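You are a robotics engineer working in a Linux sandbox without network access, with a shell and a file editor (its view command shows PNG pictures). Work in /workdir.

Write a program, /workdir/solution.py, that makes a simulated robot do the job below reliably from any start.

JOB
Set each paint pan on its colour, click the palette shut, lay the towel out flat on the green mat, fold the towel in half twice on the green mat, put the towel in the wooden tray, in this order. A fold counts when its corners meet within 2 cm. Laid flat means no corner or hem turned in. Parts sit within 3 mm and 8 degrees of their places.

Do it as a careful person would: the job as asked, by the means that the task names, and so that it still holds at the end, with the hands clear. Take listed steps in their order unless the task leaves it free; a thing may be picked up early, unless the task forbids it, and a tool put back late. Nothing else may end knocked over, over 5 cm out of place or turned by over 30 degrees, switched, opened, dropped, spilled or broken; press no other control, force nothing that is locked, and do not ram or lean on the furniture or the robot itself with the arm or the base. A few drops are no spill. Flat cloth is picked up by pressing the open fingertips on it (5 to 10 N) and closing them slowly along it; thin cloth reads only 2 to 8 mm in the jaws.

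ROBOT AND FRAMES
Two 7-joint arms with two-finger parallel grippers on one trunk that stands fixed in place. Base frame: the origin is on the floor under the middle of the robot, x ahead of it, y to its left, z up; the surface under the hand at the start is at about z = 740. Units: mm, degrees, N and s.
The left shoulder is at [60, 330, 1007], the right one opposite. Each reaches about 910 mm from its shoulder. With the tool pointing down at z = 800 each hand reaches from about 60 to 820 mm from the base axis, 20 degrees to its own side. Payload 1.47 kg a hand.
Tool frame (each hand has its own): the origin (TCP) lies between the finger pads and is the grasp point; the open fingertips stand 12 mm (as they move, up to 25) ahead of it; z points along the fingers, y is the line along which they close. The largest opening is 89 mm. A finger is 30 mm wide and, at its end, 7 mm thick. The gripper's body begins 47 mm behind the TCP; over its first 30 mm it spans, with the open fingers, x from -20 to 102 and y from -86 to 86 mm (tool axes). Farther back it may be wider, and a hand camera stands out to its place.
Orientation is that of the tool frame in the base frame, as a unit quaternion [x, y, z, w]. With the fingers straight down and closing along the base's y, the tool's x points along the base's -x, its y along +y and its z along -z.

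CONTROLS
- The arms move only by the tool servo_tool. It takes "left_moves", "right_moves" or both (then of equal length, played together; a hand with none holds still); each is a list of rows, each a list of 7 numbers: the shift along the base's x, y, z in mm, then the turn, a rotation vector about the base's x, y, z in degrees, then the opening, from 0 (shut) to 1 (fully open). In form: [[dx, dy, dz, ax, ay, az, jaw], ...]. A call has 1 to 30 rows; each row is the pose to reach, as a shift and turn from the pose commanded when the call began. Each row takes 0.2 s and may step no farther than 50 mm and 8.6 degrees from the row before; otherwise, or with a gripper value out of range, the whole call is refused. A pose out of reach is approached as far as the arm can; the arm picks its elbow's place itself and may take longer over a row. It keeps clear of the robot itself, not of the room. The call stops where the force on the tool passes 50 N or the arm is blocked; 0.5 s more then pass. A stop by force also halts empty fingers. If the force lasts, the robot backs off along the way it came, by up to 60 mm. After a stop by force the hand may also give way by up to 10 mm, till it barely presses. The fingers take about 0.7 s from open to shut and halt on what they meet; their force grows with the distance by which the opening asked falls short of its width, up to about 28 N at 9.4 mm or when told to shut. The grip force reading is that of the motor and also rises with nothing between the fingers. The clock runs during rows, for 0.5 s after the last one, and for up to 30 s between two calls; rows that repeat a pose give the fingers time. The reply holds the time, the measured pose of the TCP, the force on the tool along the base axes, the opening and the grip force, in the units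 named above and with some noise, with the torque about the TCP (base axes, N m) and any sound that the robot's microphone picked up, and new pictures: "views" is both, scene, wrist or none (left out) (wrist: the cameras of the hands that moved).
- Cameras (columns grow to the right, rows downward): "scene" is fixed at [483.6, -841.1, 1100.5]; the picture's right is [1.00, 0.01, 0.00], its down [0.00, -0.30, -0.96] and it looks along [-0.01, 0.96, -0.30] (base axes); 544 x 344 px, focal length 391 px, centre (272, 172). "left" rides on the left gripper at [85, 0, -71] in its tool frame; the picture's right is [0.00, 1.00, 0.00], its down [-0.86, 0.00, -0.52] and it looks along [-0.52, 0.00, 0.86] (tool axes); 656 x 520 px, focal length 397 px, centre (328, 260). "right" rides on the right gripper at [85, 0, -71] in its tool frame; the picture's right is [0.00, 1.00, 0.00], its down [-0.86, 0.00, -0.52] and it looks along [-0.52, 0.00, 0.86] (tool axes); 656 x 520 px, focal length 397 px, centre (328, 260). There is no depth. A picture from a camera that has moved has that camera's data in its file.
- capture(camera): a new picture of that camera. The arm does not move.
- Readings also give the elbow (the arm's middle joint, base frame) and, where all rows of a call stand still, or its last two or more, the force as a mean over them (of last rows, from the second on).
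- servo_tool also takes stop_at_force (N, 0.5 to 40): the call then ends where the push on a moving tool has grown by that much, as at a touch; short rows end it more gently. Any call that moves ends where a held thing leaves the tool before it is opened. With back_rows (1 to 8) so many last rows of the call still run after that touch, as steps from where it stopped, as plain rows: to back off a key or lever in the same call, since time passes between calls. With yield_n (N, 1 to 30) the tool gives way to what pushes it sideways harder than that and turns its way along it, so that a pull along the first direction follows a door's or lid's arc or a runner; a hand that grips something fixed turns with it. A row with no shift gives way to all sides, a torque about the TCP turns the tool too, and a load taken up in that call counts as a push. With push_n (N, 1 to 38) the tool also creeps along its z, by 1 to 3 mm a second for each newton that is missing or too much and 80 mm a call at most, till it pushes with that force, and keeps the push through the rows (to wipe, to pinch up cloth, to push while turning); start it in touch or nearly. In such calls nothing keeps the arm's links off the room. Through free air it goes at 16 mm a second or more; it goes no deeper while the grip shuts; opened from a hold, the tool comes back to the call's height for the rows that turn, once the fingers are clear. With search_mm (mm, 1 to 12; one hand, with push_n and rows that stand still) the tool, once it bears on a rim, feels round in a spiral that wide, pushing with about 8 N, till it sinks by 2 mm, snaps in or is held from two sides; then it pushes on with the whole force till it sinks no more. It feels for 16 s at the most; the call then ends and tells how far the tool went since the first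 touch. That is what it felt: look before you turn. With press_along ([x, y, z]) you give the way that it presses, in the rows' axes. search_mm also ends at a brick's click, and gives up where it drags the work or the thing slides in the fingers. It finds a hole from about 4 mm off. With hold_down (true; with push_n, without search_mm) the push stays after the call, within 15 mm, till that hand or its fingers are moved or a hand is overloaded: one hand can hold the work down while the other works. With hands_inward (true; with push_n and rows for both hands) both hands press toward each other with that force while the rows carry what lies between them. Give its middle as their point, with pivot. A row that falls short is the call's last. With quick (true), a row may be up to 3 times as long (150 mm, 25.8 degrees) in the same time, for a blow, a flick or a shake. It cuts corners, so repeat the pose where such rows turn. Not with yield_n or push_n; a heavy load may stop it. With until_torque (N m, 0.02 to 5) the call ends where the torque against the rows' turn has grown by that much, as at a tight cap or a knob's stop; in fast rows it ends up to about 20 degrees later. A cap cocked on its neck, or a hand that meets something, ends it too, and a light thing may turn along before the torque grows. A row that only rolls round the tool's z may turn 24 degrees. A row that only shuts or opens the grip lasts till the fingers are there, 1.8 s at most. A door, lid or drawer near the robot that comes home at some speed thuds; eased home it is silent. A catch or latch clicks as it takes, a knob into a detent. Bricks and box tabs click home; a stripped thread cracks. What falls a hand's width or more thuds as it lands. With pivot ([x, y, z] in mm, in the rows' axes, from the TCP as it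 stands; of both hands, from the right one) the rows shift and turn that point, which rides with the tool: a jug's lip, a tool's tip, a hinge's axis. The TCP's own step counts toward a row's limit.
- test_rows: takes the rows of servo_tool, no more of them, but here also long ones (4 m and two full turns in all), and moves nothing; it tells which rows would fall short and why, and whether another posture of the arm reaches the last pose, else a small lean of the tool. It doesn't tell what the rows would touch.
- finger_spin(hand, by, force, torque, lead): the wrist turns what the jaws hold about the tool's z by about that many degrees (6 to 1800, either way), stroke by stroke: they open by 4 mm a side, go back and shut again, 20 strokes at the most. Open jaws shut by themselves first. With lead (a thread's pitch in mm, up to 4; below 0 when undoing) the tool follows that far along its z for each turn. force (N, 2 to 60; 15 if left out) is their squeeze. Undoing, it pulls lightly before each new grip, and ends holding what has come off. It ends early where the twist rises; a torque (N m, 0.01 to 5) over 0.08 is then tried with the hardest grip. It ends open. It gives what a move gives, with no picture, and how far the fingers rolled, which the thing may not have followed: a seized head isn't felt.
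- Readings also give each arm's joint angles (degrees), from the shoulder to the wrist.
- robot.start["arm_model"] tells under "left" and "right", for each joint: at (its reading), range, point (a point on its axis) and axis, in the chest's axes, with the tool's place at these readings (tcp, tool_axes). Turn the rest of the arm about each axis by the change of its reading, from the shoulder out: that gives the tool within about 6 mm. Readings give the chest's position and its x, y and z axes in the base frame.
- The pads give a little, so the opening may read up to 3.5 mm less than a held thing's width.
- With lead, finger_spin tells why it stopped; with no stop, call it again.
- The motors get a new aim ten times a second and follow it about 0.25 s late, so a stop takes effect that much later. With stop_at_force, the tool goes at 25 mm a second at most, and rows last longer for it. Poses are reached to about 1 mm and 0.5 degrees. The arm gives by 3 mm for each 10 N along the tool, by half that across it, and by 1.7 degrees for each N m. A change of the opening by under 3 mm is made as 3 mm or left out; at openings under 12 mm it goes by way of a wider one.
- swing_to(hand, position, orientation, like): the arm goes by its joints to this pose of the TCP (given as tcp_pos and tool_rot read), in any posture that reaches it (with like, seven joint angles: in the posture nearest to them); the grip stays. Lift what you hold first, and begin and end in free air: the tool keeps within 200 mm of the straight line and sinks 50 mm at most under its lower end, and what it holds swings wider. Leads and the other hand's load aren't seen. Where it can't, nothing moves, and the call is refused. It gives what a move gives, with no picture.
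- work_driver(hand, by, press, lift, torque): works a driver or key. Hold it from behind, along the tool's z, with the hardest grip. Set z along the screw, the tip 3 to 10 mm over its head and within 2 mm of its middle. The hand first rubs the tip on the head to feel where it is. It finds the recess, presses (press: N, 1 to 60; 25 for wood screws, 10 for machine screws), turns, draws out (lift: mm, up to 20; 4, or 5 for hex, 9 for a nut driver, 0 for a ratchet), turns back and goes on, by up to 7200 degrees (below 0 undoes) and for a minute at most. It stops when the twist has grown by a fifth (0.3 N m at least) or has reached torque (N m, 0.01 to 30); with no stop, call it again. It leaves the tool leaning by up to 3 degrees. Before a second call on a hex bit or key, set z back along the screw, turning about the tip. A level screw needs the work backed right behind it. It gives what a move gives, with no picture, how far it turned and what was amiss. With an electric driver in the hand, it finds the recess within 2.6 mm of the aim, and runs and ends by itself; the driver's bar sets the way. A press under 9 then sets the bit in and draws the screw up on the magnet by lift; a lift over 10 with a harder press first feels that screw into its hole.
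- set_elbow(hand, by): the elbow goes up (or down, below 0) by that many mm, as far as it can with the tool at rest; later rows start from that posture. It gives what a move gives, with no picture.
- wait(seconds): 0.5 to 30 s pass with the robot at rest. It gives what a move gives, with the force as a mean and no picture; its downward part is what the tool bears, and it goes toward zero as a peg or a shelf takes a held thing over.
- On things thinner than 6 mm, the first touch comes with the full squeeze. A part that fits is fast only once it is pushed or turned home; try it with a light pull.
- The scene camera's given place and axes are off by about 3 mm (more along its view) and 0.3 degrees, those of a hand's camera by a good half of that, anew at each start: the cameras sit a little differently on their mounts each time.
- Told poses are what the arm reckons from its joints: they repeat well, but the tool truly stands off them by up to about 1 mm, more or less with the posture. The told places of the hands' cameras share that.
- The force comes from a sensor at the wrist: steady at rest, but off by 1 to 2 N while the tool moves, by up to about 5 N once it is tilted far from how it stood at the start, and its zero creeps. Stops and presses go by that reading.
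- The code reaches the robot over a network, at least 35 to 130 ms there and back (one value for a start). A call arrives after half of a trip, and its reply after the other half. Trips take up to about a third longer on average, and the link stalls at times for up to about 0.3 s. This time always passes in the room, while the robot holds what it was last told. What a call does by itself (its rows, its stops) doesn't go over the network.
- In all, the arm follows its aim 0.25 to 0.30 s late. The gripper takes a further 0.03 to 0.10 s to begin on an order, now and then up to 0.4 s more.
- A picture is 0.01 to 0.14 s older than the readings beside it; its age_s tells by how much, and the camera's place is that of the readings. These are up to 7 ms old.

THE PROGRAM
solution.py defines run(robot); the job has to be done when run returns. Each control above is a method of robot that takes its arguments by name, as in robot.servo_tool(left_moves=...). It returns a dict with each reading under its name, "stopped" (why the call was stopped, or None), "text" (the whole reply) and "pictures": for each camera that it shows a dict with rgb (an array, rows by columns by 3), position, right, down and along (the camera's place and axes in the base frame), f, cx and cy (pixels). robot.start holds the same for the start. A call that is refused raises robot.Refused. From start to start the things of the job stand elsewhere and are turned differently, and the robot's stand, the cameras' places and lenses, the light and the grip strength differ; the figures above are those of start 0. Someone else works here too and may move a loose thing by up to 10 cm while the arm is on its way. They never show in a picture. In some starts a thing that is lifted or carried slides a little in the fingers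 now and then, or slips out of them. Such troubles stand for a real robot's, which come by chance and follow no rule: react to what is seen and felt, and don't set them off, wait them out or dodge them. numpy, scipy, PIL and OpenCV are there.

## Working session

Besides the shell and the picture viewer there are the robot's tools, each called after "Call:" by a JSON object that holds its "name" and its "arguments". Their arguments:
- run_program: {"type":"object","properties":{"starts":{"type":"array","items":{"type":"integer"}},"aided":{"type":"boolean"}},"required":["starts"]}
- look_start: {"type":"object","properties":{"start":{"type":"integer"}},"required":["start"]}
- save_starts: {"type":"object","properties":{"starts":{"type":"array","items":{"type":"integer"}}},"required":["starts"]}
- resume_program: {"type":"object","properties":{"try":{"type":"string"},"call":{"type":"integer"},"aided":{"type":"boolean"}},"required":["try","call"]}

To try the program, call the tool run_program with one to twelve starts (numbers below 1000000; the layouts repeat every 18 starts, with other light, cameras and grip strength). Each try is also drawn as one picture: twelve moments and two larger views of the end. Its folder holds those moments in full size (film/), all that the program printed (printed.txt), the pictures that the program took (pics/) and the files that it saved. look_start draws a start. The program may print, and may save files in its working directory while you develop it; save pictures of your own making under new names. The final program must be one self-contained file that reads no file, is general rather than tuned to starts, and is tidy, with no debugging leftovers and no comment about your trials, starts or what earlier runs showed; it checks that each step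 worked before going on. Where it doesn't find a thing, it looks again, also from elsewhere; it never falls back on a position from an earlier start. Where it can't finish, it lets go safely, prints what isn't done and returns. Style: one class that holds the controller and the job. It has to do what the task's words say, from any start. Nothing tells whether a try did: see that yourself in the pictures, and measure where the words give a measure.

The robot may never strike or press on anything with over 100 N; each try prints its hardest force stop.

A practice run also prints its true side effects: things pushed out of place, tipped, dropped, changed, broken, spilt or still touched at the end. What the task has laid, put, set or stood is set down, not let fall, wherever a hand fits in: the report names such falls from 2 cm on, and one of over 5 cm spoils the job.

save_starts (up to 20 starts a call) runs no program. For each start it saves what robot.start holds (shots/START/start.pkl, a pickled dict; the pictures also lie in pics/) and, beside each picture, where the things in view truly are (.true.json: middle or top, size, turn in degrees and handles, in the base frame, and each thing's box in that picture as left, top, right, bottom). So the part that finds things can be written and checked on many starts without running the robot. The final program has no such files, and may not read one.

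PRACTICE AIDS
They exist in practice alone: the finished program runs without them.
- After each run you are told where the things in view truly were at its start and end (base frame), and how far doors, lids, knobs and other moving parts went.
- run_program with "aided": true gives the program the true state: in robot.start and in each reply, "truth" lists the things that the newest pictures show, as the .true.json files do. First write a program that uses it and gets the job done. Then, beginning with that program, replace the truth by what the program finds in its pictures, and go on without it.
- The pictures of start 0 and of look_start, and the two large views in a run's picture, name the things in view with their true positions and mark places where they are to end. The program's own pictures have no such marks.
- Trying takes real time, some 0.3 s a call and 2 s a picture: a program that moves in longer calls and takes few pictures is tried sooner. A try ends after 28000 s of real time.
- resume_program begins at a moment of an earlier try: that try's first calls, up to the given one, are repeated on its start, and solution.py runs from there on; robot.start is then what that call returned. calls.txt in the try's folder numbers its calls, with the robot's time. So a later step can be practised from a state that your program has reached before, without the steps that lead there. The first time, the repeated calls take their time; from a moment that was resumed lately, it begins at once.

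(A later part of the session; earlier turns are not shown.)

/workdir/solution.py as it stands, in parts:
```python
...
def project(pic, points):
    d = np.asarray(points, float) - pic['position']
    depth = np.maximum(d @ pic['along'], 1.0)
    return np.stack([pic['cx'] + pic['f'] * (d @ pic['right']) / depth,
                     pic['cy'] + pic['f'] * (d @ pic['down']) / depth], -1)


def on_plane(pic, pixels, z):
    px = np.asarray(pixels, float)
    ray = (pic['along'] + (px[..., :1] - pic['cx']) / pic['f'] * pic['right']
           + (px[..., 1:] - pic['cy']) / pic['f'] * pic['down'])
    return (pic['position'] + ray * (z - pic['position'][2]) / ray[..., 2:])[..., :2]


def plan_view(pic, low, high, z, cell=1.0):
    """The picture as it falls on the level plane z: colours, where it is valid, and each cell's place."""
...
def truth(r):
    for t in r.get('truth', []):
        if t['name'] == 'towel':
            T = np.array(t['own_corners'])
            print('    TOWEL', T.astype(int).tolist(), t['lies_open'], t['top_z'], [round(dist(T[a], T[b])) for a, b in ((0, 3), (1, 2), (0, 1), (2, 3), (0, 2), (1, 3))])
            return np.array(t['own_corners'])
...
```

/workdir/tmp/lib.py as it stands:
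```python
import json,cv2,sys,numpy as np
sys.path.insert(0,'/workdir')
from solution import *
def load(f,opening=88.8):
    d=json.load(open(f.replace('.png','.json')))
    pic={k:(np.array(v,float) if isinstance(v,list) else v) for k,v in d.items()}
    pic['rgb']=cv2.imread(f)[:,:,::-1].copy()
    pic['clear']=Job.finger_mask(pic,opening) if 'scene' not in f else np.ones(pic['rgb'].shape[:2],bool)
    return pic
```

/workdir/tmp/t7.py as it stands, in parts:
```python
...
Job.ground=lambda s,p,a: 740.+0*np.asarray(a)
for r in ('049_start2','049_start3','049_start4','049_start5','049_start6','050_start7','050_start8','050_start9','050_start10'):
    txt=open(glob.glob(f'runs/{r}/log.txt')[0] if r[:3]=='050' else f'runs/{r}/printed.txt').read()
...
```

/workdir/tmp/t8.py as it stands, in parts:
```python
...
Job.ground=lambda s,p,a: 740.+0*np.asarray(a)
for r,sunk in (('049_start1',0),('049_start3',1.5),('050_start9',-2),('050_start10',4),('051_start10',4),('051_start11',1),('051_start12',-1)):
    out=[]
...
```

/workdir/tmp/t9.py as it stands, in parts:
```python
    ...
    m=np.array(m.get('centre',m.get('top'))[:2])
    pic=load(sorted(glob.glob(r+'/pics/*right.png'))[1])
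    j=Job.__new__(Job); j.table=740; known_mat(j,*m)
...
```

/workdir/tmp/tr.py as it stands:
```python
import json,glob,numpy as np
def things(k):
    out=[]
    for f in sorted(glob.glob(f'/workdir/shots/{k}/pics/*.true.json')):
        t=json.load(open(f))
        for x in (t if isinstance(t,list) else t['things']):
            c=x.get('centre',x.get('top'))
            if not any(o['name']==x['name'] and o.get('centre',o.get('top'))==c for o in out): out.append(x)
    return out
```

View /workdir/tmp/m.png

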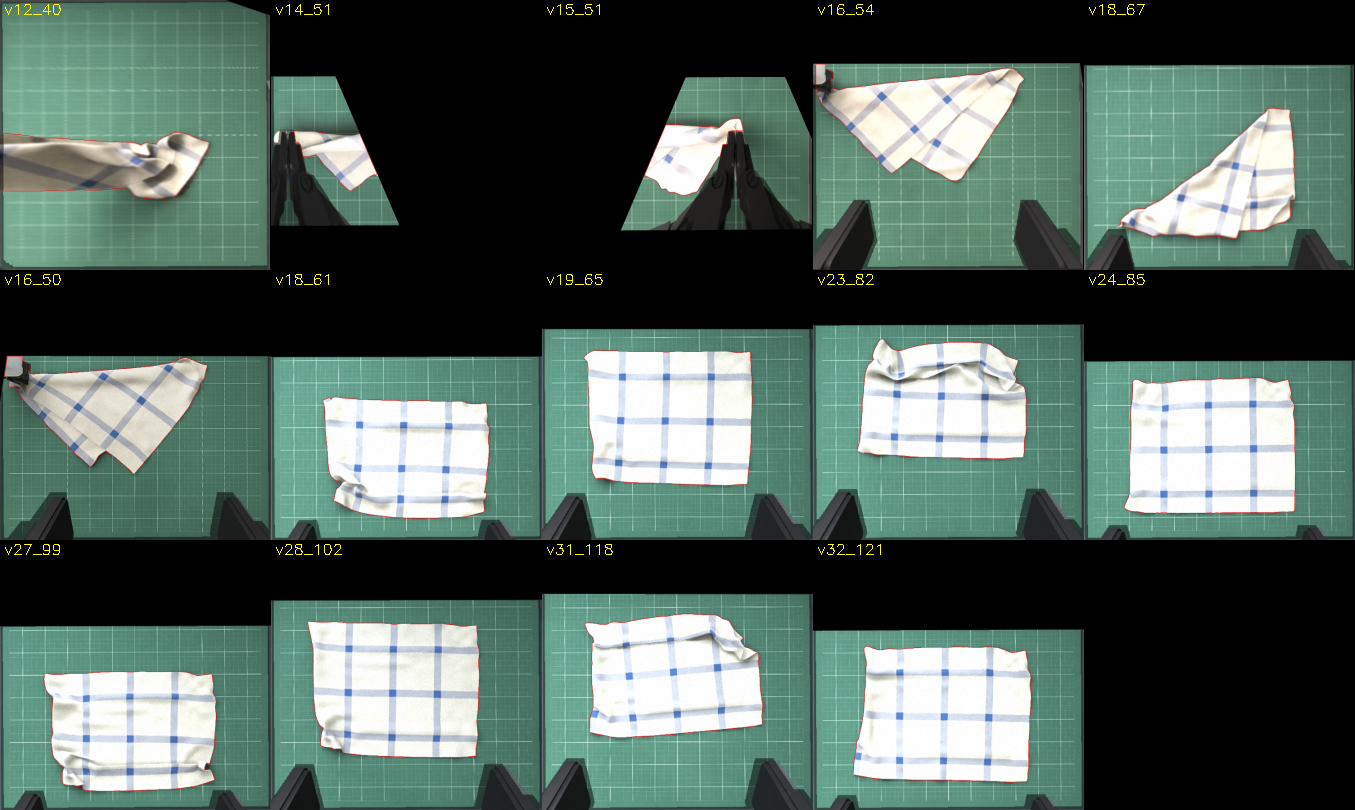

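```bash
cd /workdir && grep -n -A14 'def unpinch' runs/026_start0/solution.py; cat > tmp/t11.py <<'P'
import sys,glob; sys.path.insert(0,'tmp')
from lib import *
from tr import things
ims=[]
for r in ['049_start2','049_start4','049_start5','054_start1','049_start6','050_start7','054_start8','050_start9','050_start10','051_start11','054_start14','054_start16','053_start17']:
    k=int(r.split('start')[1])%18
    t=[x for x in things(k) if x['name']=='towel'][0]
    fs=sorted(glob.glob('runs/'+r+'/pics/*right.png'))
    pic=load(fs[2] if r[:3] in('053','054') else fs[1])
    c=np.array(t['centre'][:2])
    rgb,seen,xy=plan_view(pic,c-(150,140),c+(110,160),750,1.0)
    im=np.clip(rgb[:,:,::-1]*1.2,0,255).astype(np.uint8)[::-1,::-1].copy()
    for i,p in enumerate(t['own_corners']):
        q=on_plane(pic,project(pic,p),750)
        u,v=int(c[1]+160-q[1]),int(c[0]+110-q[0])
        cv2.circle(im,(u,v),3,(0,0,255),1); cv2.putText(im,str(i),(u+4,v),0,0.5,(0,0,255),1)
    cv2.putText(im,str(k),(4,250),0,0.6,(0,255,255),1)
    ims.append(im)
ims+= [ims[0]*0]*2
cv2.imwrite('tmp/m.png',np.vstack([np.hstack(ims[i:i+5]) for i in (0,5,10)]))
P
python3 tmp/t11.py
```

```text
551:def unpinch(j, hands, span=48.0, press=3.0):
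552-    base = {h: (j.tips(h)[:2], j.cmd[h][3]) for h in hands}
553-    def pose(h, jaw, height=0.0, rub=0.0):
554-        p, yaw = base[h]
555-        return j.flush(h, p + rub * way(yaw), j.cloth_z + height, yaw, jaw)
556-    j.move({h: [pose(h, 0, 1.5), pose(h, 0, 1.5)] + [pose(h, jw, 1.5, 0.6 * (-1) ** k) for k, jw in enumerate((14, 23, 32, 41, span, span, span))] for h in hands})
557-    j.move({h: [pose(h, span, 8), pose(h, span, 70)] for h in hands}, step=36)
558-
559-def fold1(j, q):
560-    R, L = (q[0] + q[1]) / 2, (q[2] + q[3]) / 2
561-    u = unit(L - R)
562-    R, L = R + 16 * u, L - 16 * u
563-    j.pinch({'right': (R, heading(-u)), 'left': (L, heading(u))})
564-    half = dist(R, L) / 2 + 1.5
565-    mid = (R + L) / 2
```

View /workdir/tmp/m.png

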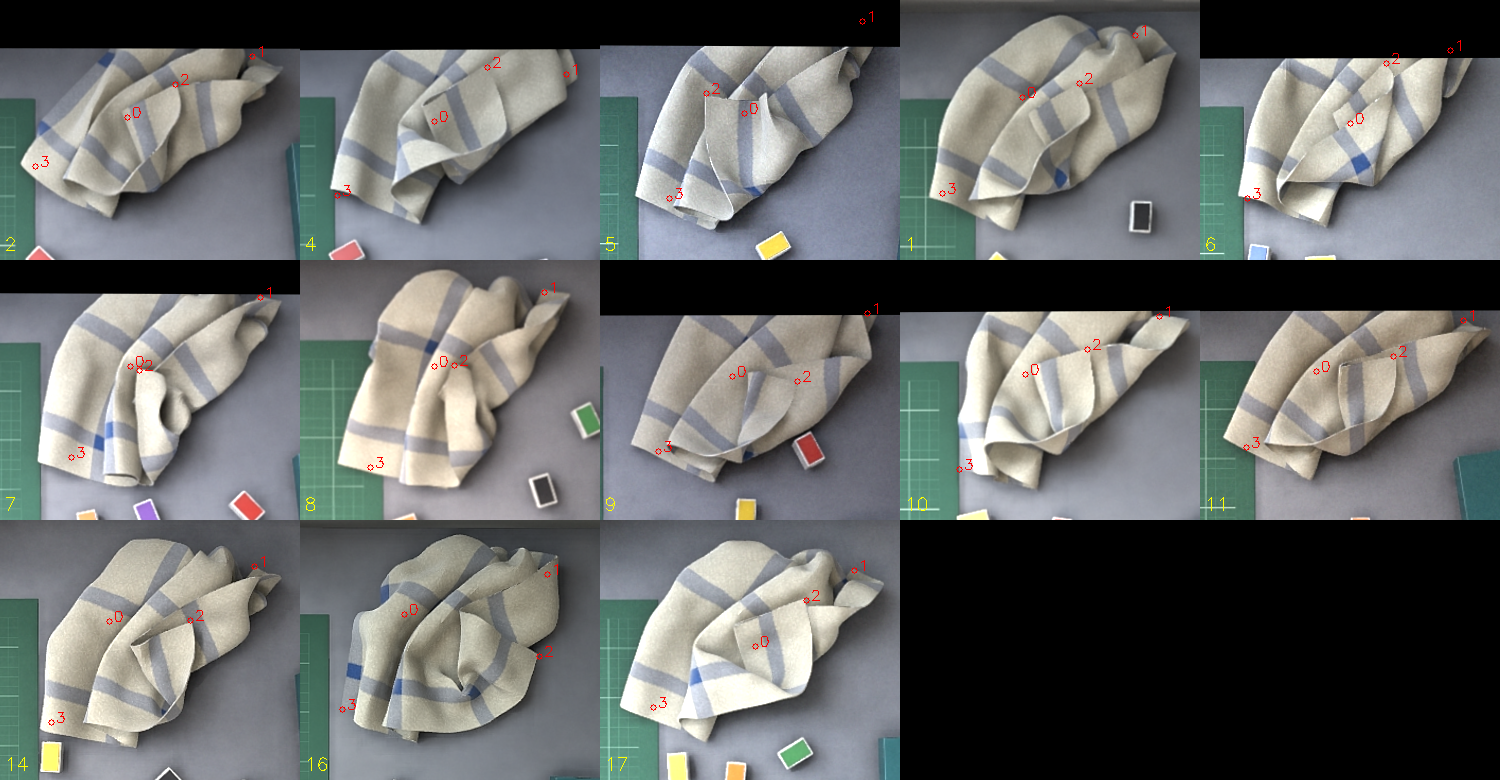

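```bash
cd /workdir; cat p0_head.py p1_ctl.py
```

```text
"""Fill and shut a paint palette, then spread, fold and put away a towel."""
import cv2
import numpy as np
from scipy import interpolate, ndimage, optimize
from scipy.spatial.transform import Rotation as Rot

HANDS = ('left', 'right')
OTHER = {'left': 'right', 'right': 'left'}
SIDE = {'left': 1.0, 'right': -1.0}
SHOULDER = {'left': np.array([60.0, 330.0, 1007.0]), 'right': np.array([60.0, -330.0, 1007.0])}
FULL = 88.8                                      # largest opening of the jaws
EYE = np.array([85.0, 0.0, -71.0])               # hand camera in the tool frame
GAZE = np.array([-0.515, 0.0, 0.857])            # and the way it looks
WELLS, PITCH = 7, 23.0                           # the palette's row of wells
WELL, FRAME, FRAME_TOP = (21.0, 32.0), (167.0, 41.0), 11.0
PAN_LENGTH, PAN_TOP, PAN_SEAT = 30.0, 15.0, 5.0   # a pan, and the height of a well's floor
SLAB = (16.4, 27.2)                              # the paint in it
LID, LID_TOP = (176.0, 50.0), 19.5
TRAY, TRAY_TOP = (250.0, 195.0), 25.0
TOWEL = (400.0, 300.0)
SLANT = 45.0                                     # the way the doubled towel is laid, so that both hands reach its end


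class Unfinished(Exception):
    """A step of the job could not be done."""


class Mishap(Exception):
    """A try at a step went wrong; the step can be begun again."""


def vec(*values):
    return np.array(values, float)


def unit(v):
    v = np.asarray(v, float)
    return v / max(np.linalg.norm(v), 1e-9)


def dist(a, b):
    return float(np.linalg.norm(np.asarray(a, float) - b))


def heading(v):
    return float(np.degrees(np.arctan2(v[1], v[0])))


def way(deg):
    return vec(np.cos(np.radians(deg)), np.sin(np.radians(deg)))


def wrap(deg, period=360.0):
    return (deg + period / 2) % period - period / 2


def disc(radius):
    return cv2.getStructuringElement(cv2.MORPH_ELLIPSE, (2 * radius + 1, 2 * radius + 1))


def opened(mask, radius):
    return cv2.morphologyEx(mask.astype(np.uint8), cv2.MORPH_OPEN, disc(radius)) > 0


def closed(mask, radius):
    return cv2.morphologyEx(mask.astype(np.uint8), cv2.MORPH_CLOSE, disc(radius)) > 0


def grown(mask, radius):
    return cv2.dilate(mask.astype(np.uint8), disc(radius)) > 0


def largest(mask):
    labels, count = ndimage.label(mask)
    if count == 0:
        return mask
    return labels == 1 + np.argmax(np.bincount(labels.ravel())[1:])


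def axes(pose):
    """Tool axes of a pose [x, y, z, yaw of the camera's side, lean along x, lean along y, opening]."""
    lean = Rot.from_rotvec([pose[5], -pose[4], 0], degrees=True)
    return (lean * Rot.from_euler('z', pose[3], degrees=True)).as_matrix() @ np.diag([1.0, -1.0, -1.0])


def ahead(opening):
    """How far the fingertips stand ahead of the TCP; they swing on a link as they close."""
    return np.sqrt(55.0 ** 2 - (opening / 2 - 8.9) ** 2) - 30.0


def aimed(tips, z, x, jaw, near):
    """The pose with the fingertips at tips and these tool axes, and with its yaw nearest to near."""
    lean = unit(z[:2]) * np.degrees(np.arccos(np.clip(-z[2], -1, 1)))
    side = Rot.from_rotvec([lean[1], -lean[0], 0], degrees=True).inv().apply(x)
    return vec(*(tips - z * ahead(jaw)), near + wrap(heading(side) - near), *lean, jaw)


def hem_axes(tilt, roll):
    """The ways into the doubled towel and along its short hem, when that end is tilted up and rolled."""
    return Rot.from_euler('ZYX', [SLANT, tilt, -roll], degrees=True).as_matrix().T[:2]


def project(pic, points):
    d = np.asarray(points, float) - pic['position']
    depth = np.maximum(d @ pic['along'], 1.0)
    return np.stack([pic['cx'] + pic['f'] * (d @ pic['right']) / depth,
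                     pic['cy'] + pic['f'] * (d @ pic['down']) / depth], -1)


def on_plane(pic, pixels, z):
    px = np.asarray(pixels, float)
    ray = (pic['along'] + (px[..., :1] - pic['cx']) / pic['f'] * pic['right']
           + (px[..., 1:] - pic['cy']) / pic['f'] * pic['down'])
    return (pic['position'] + ray * (z - pic['position'][2]) / ray[..., 2:])[..., :2]


def plan_view(pic, low, high, z, cell=1.0):
    """The picture as it falls on the level plane z: colours, where it is valid, and each cell's place."""
    x, y = np.meshgrid(np.arange(low[0], high[0], cell), np.arange(low[1], high[1], cell), indexing='ij')
    px = project(pic, np.dstack([x, y, np.full_like(x, z)])).astype(np.float32) - 0.5
    rgb = cv2.remap(pic['rgb'].astype(np.float32), px, None, cv2.INTER_LINEAR)
    seen = cv2.remap(pic['clear'].astype(np.uint8), px, None, cv2.INTER_NEAREST) > 0
    return rgb, seen, np.dstack([x, y])


def chroma(rgb):
    """Log ratios of green to red and of green to blue, which shade leaves alone."""
    log = np.log(np.asarray(rgb, np.float32) + 6.0)
    return np.stack([log[..., 1] - log[..., 0], log[..., 1] - log[..., 2]], -1)


def placed(place, points):
    """Points given in the frame of a thing that stands at place = (x, y, yaw)."""
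    points = np.asarray(points, float)
    return place[:2] + points[..., :1] * way(place[2]) + points[..., 1:] * way(place[2] + 90)


def border(size, middle=(0.0, 0.0), gap=1.0):
    """Points along a rectangle's sides, each with its outward normal."""
    rows = []
    for k in (0, 1):
        half = size[1 - k] / 2 - 1.5
        for run in np.linspace(-half, half, int(2 * half / gap) + 1):
            for sign in (-1, 1):
                rows.append([*np.roll([sign * size[k] / 2, run], k) + middle, *np.roll([sign, 0], k)])
    return np.array(rows, float)


def fit_edges(pic, inside, edges, guess, z, slack=(4.0, 6.0), depth=0.7, wall=0.0):
    """The place near guess where a thing's top edges lie best on the picture, and how well they do (0 to 1).

    inside is a picture that falls by about 1 across an edge. Where a side is in view, its edge counts less;
    for a thing of one colour, wall is the height of that side, and its lower edge is taken.
    """
    inside = np.where(pic['clear'], inside, np.nan).astype(np.float32)
    outward = placed(vec(0, 0, guess[2]), edges[:, 2:])
    facing = ((pic['position'][:2] - placed(guess, edges[:, :2])) * outward).sum(1)
    weight = np.where(facing > 0.1 * (pic['position'][2] - z), 1.0 if wall else 0.35, 1.0)
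    level = (z - wall * (facing > 0))[:, None]
    probes = np.stack([edges[:, :2] - depth * edges[:, 2:], edges[:, :2] + depth * edges[:, 2:]])
    best, shift, turn = np.array(guess, float), *slack
    for count in (int(shift / depth) + 1, 2, 2, 2):
        grid = np.stack(np.meshgrid(*[np.linspace(-shift, shift, 2 * count + 1)] * 2), -1).reshape(-1, 2)
        found = []
        for yaw in best[2] + np.unique(np.linspace(-turn, turn, 7 if count > 2 else 5)):
            xy = placed(vec(*best[:2], yaw), probes)[:, None] + grid[:, None]
            px = project(pic, np.concatenate([xy, level + 0 * xy[..., :1]], -1)).astype(np.float32) - 0.5
            inner, outer = (cv2.remap(inside, p, None, cv2.INTER_LINEAR, borderValue=np.nan) for p in px)
            counts = np.isfinite(inner - outer) * weight
            score = (np.tanh(np.nan_to_num(inner - outer)) * counts).sum(1) / (counts.sum(1) + 12)
            found.append((score.max(), *(best[:2] + grid[score.argmax()]), yaw))
        score, *best = max(found)
        best, shift, turn = np.array(best), shift / count, turn / 2.5
    return best, score


def colour_at(pic, place, size, z):
    """The median colour of a level rectangle."""
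    grid = np.stack(np.meshgrid(*(np.linspace(-s / 2, s / 2, 9) for s in size)), -1)
    px = project(pic, np.dstack([placed(place, grid), np.full((9, 9), z)])).astype(np.float32) - 0.5
    return np.median(cv2.remap(pic['rgb'], px, None, cv2.INTER_LINEAR).reshape(-1, 3), axis=0)


def boxes(mask, xy, size, slack):
    """The places of those patches of a plan view's mask that are rectangles of about this size."""
    labels, _ = ndimage.label(mask)
    cell = dist(xy[0, 0], xy[0, 1])
    found = []
    for k in np.nonzero(np.bincount(labels.ravel())[1:] * cell ** 2 > 0.5 * (size[0] - slack) * (size[1] - slack))[0]:
        points = xy[labels == k + 1].astype(np.float32)
        middle, sides, yaw = cv2.minAreaRect(points)
        if (sides[0] > sides[1]) != (size[0] > size[1]):
            sides, yaw = sides[::-1], yaw + 90
        if max(abs(np.subtract(sides, size))) < slack and len(points) * cell ** 2 > 0.7 * sides[0] * sides[1]:
            found.append(vec(*middle, yaw))
    return found
class Job:
    def __init__(self, robot):
        self.robot = robot
        self.state = robot.start
        self.cmd = {hand: self.measured(hand) for hand in HANDS}
        for pose in self.cmd.values():
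            pose[6] *= pose[6] > 12
        self.table = 740.0
        self.mat = self.palette = None
        self.facing, self.heard = {}, ''
        self.sunk = {hand: 0.0 for hand in HANDS}
        self.filled, self.taken, self.gripped, self.bias = 0, None, PAN_LENGTH, vec(0, 0)

    # ------------------------------------------------------------------ moving

    def measured(self, hand):
        x, _, z = Rot.from_quat(self.state[hand + '_tool_rot']).as_matrix().T
        place, jaw = np.array(self.state[hand + '_tcp_pos'], float), self.opening(hand)
        guess = heading(place - SHOULDER[hand]) + SIDE[hand] * self.state[hand + '_joint angles'][6]
        return aimed(place + z * ahead(jaw), z, x, jaw, guess)

    def opening(self, hand):
        return float(self.state[hand + '_opening'])

    def force(self, hand):
        return np.array(self.state.get(hand + '_mean force', self.state[hand + '_wrist_force']), float)

    def tips(self, hand):
        pose = self.cmd[hand]
        return pose[:3] + axes(pose)[:, 2] * ahead(pose[6])

    @staticmethod
    def reaches(hand, pose):
        along = axes(pose)[:, 2]
        wrist = pose[:3] - 247 * along - SHOULDER[hand]
        return np.linalg.norm(wrist - 76 * unit(wrist - along * (wrist @ along))) < 634

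    @staticmethod
    def easy_yaw(hand, xy, yaw):
        """Of the two turns that close along the same line, the one farther from the wrist's stops."""
        out = heading(np.asarray(xy[:2]) - SHOULDER[hand][:2])
        return out + wrap(yaw - out, 180)

    def pose(self, hand, xy, z, yaw=None, jaw=None, lean=(0, 0), give=None):
        """The pose with the fingertips at xy, z. Where reach is short, the tool leans along give."""
        yaw = self.cmd[hand][3] if yaw is None else yaw
        jaw = self.cmd[hand][6] if jaw is None else jaw
        out = unit(np.asarray(xy[:2]) - SHOULDER[hand][:2])
        give = out if give is None else unit(give) * np.sign(out @ give)
        pose = vec(0, 0, 0, yaw, *lean, jaw)
        for _ in range(80):
            pose[:3] = vec(xy[0], xy[1], z) - axes(pose)[:, 2] * ahead(jaw)
            if self.reaches(hand, pose):
                break
            pose[4:6] += give
        return pose

    def viewpoint(self, hand, eye, target, yaw=0.0, jaw=FULL, above=10.0):
        """The pose whose camera, near eye, has target some degrees above the picture's middle."""
        gaze = Rot.from_euler('y', above, degrees=True).apply(GAZE)
        eye, pose = np.array(eye, float), vec(0, 0, 0, yaw, 0, 0, jaw)
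        for _ in range(60):
            for _ in range(8):
                pose[4:6] += np.degrees(unit(target - eye) - axes(pose) @ gaze)[:2]
            pose[:3] = eye - axes(pose) @ EYE
            if self.reaches(hand, pose):
                break
            eye += 8 * unit(SHOULDER[hand] - eye)
        return pose

    def call(self, name, **args):
        self.state = getattr(self.robot, name)(**args)
        self.heard += ' '.join(line for line in self.state['text'].split('\n') if line.startswith('heard'))
        return self.state

    def move(self, ways, step=48.0, views=None, **options):
        """Take each hand through its list of poses; tells whether all of them got to the end."""
        ways = {hand: np.atleast_2d(np.array(poses, float)) for hand, poses in ways.items()}
        count = max(len(poses) for poses in ways.values())
        last = {hand: self.cmd[hand] for hand in ways}
        path = {hand: [] for hand in ways}
        for k, length in enumerate(np.broadcast_to(step, count)):
            goal = {hand: poses[min(k, len(poses) - 1)] for hand, poses in ways.items()}
            rows = max(max(dist(goal[h][:3], last[h][:3]) / length, dist(goal[h][3:6], last[h][3:6]) / 8.0)
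                       for h in ways)
            rows = max(1, int(np.ceil(rows - 1e-6)))
            for hand in ways:
                path[hand] += list(np.linspace(last[hand], goal[hand], rows + 1)[1:])
            last = goal
        while True:
            size = min(30, *(len(poses) for poses in path.values()))
            while any(dist(p[3:6], self.cmd[h][3:6]) > 170 for h in path for p in path[h][:size]):
                size -= 1
            part = {hand: poses[:size] for hand, poses in path.items()}
            path = {hand: poses[size:] for hand, poses in path.items()}
            final = not any(len(poses) for poses in path.values())
            if not self.play(part, **options, **({'views': views} if views and final else {})):
                return False
            if final:
                return True

    def play(self, part, **options):
        rows = {}
        for hand, poses in part.items():
            back = axes(self.cmd[hand]).T
            rows[hand + '_moves'] = [
                [float(v) for v in (*(p[:3] - self.cmd[hand][:3]),
                                    *Rot.from_matrix(axes(p) @ back).as_rotvec(degrees=True),
                                    np.clip(p[6] / FULL, 0, 1))] for p in poses]
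        reply = self.call('servo_tool', **rows, **options)
        whole = not reply['stopped'] and 'out of reach' not in reply['text']
        for hand, poses in part.items():
            self.cmd[hand] = poses[-1].copy()
            if not whole or 'push_n' in options:
                self.cmd[hand][:6] = self.measured(hand)[:6]
        return whole

    def untwist(self, hand):
        """With the hand high in free air, bring the elbow back into the arm's plane."""
        joints = self.state[hand + '_joint angles']
        if abs(joints[2]) > 40:
            out = heading(self.cmd[hand][:2] - SHOULDER[hand][:2])
            try:
                self.call('swing_to', hand=hand, position=self.state[hand + '_tcp_pos'],
                          orientation=self.state[hand + '_tool_rot'], like=[out, 0, 0, 110, 0, 70, joints[6]])
            except self.robot.Refused:
                return
            self.cmd[hand][:6] = self.measured(hand)[:6]

    def shifted(self, hand, dx=0.0, dy=0.0, dz=0.0, jaw=None):
        pose = self.cmd[hand] + vec(dx, dy, dz, 0, 0, 0, 0)
        pose[6] = pose[6] if jaw is None else jaw
        return pose

    def pause(self, hands, rows=2, views=None):
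        self.move({hand: [self.cmd[hand]] * rows for hand in hands}, views=views)

    # ------------------------------------------------------------------ seeing

    def picture(self, hand):
        """The hand camera's picture from where the hand is now, with its own fingers masked."""
        pictures = self.state.get('pictures') or {}
        pic = dict(pictures[hand] if hand in pictures else self.robot.capture(camera=hand)['pictures'][hand])
        for key in ('position', 'right', 'down', 'along'):
            pic[key] = np.array(pic[key], float)
        pic['position'] += self.sunk[hand] * pic['along']
        pic['clear'] = self.finger_mask(pic, self.opening(hand))
        return pic

    @staticmethod
    def finger_mask(pic, opening):
        lens = dict(pic, position=EYE, right=vec(0, 1, 0), down=np.cross(GAZE, [0, 1, 0]), along=GAZE)
        clear = np.ones(pic['rgb'].shape[:2], np.uint8)
        half, end = opening / 2, ahead(opening)
        for sign in (-1, 1):
            for solid in ([(16, half - 1, end + 1), (16, half + 8, end + 1), (16, half - 1, end - 50), (16, half + 8, end - 50)],
                          [(16, half, end - 19), (16, half + 12, end - 19), (16, half, end - 50), (16, half + 13, end - 50)],
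                          [(15, half + 2, end - 42), (15, half + 18, end - 44), (15, 14, -66), (15, 42, -66)]):
                points = [(s * x, sign * y, z) for x, y, z in solid for s in (-1, 1)]
                cv2.fillConvexPoly(clear, cv2.convexHull(project(lens, points).astype(np.int32)), 0)
        clear[[0, -1]] = 0
        clear[:, [0, -1]] = 0
        return clear > 0
```

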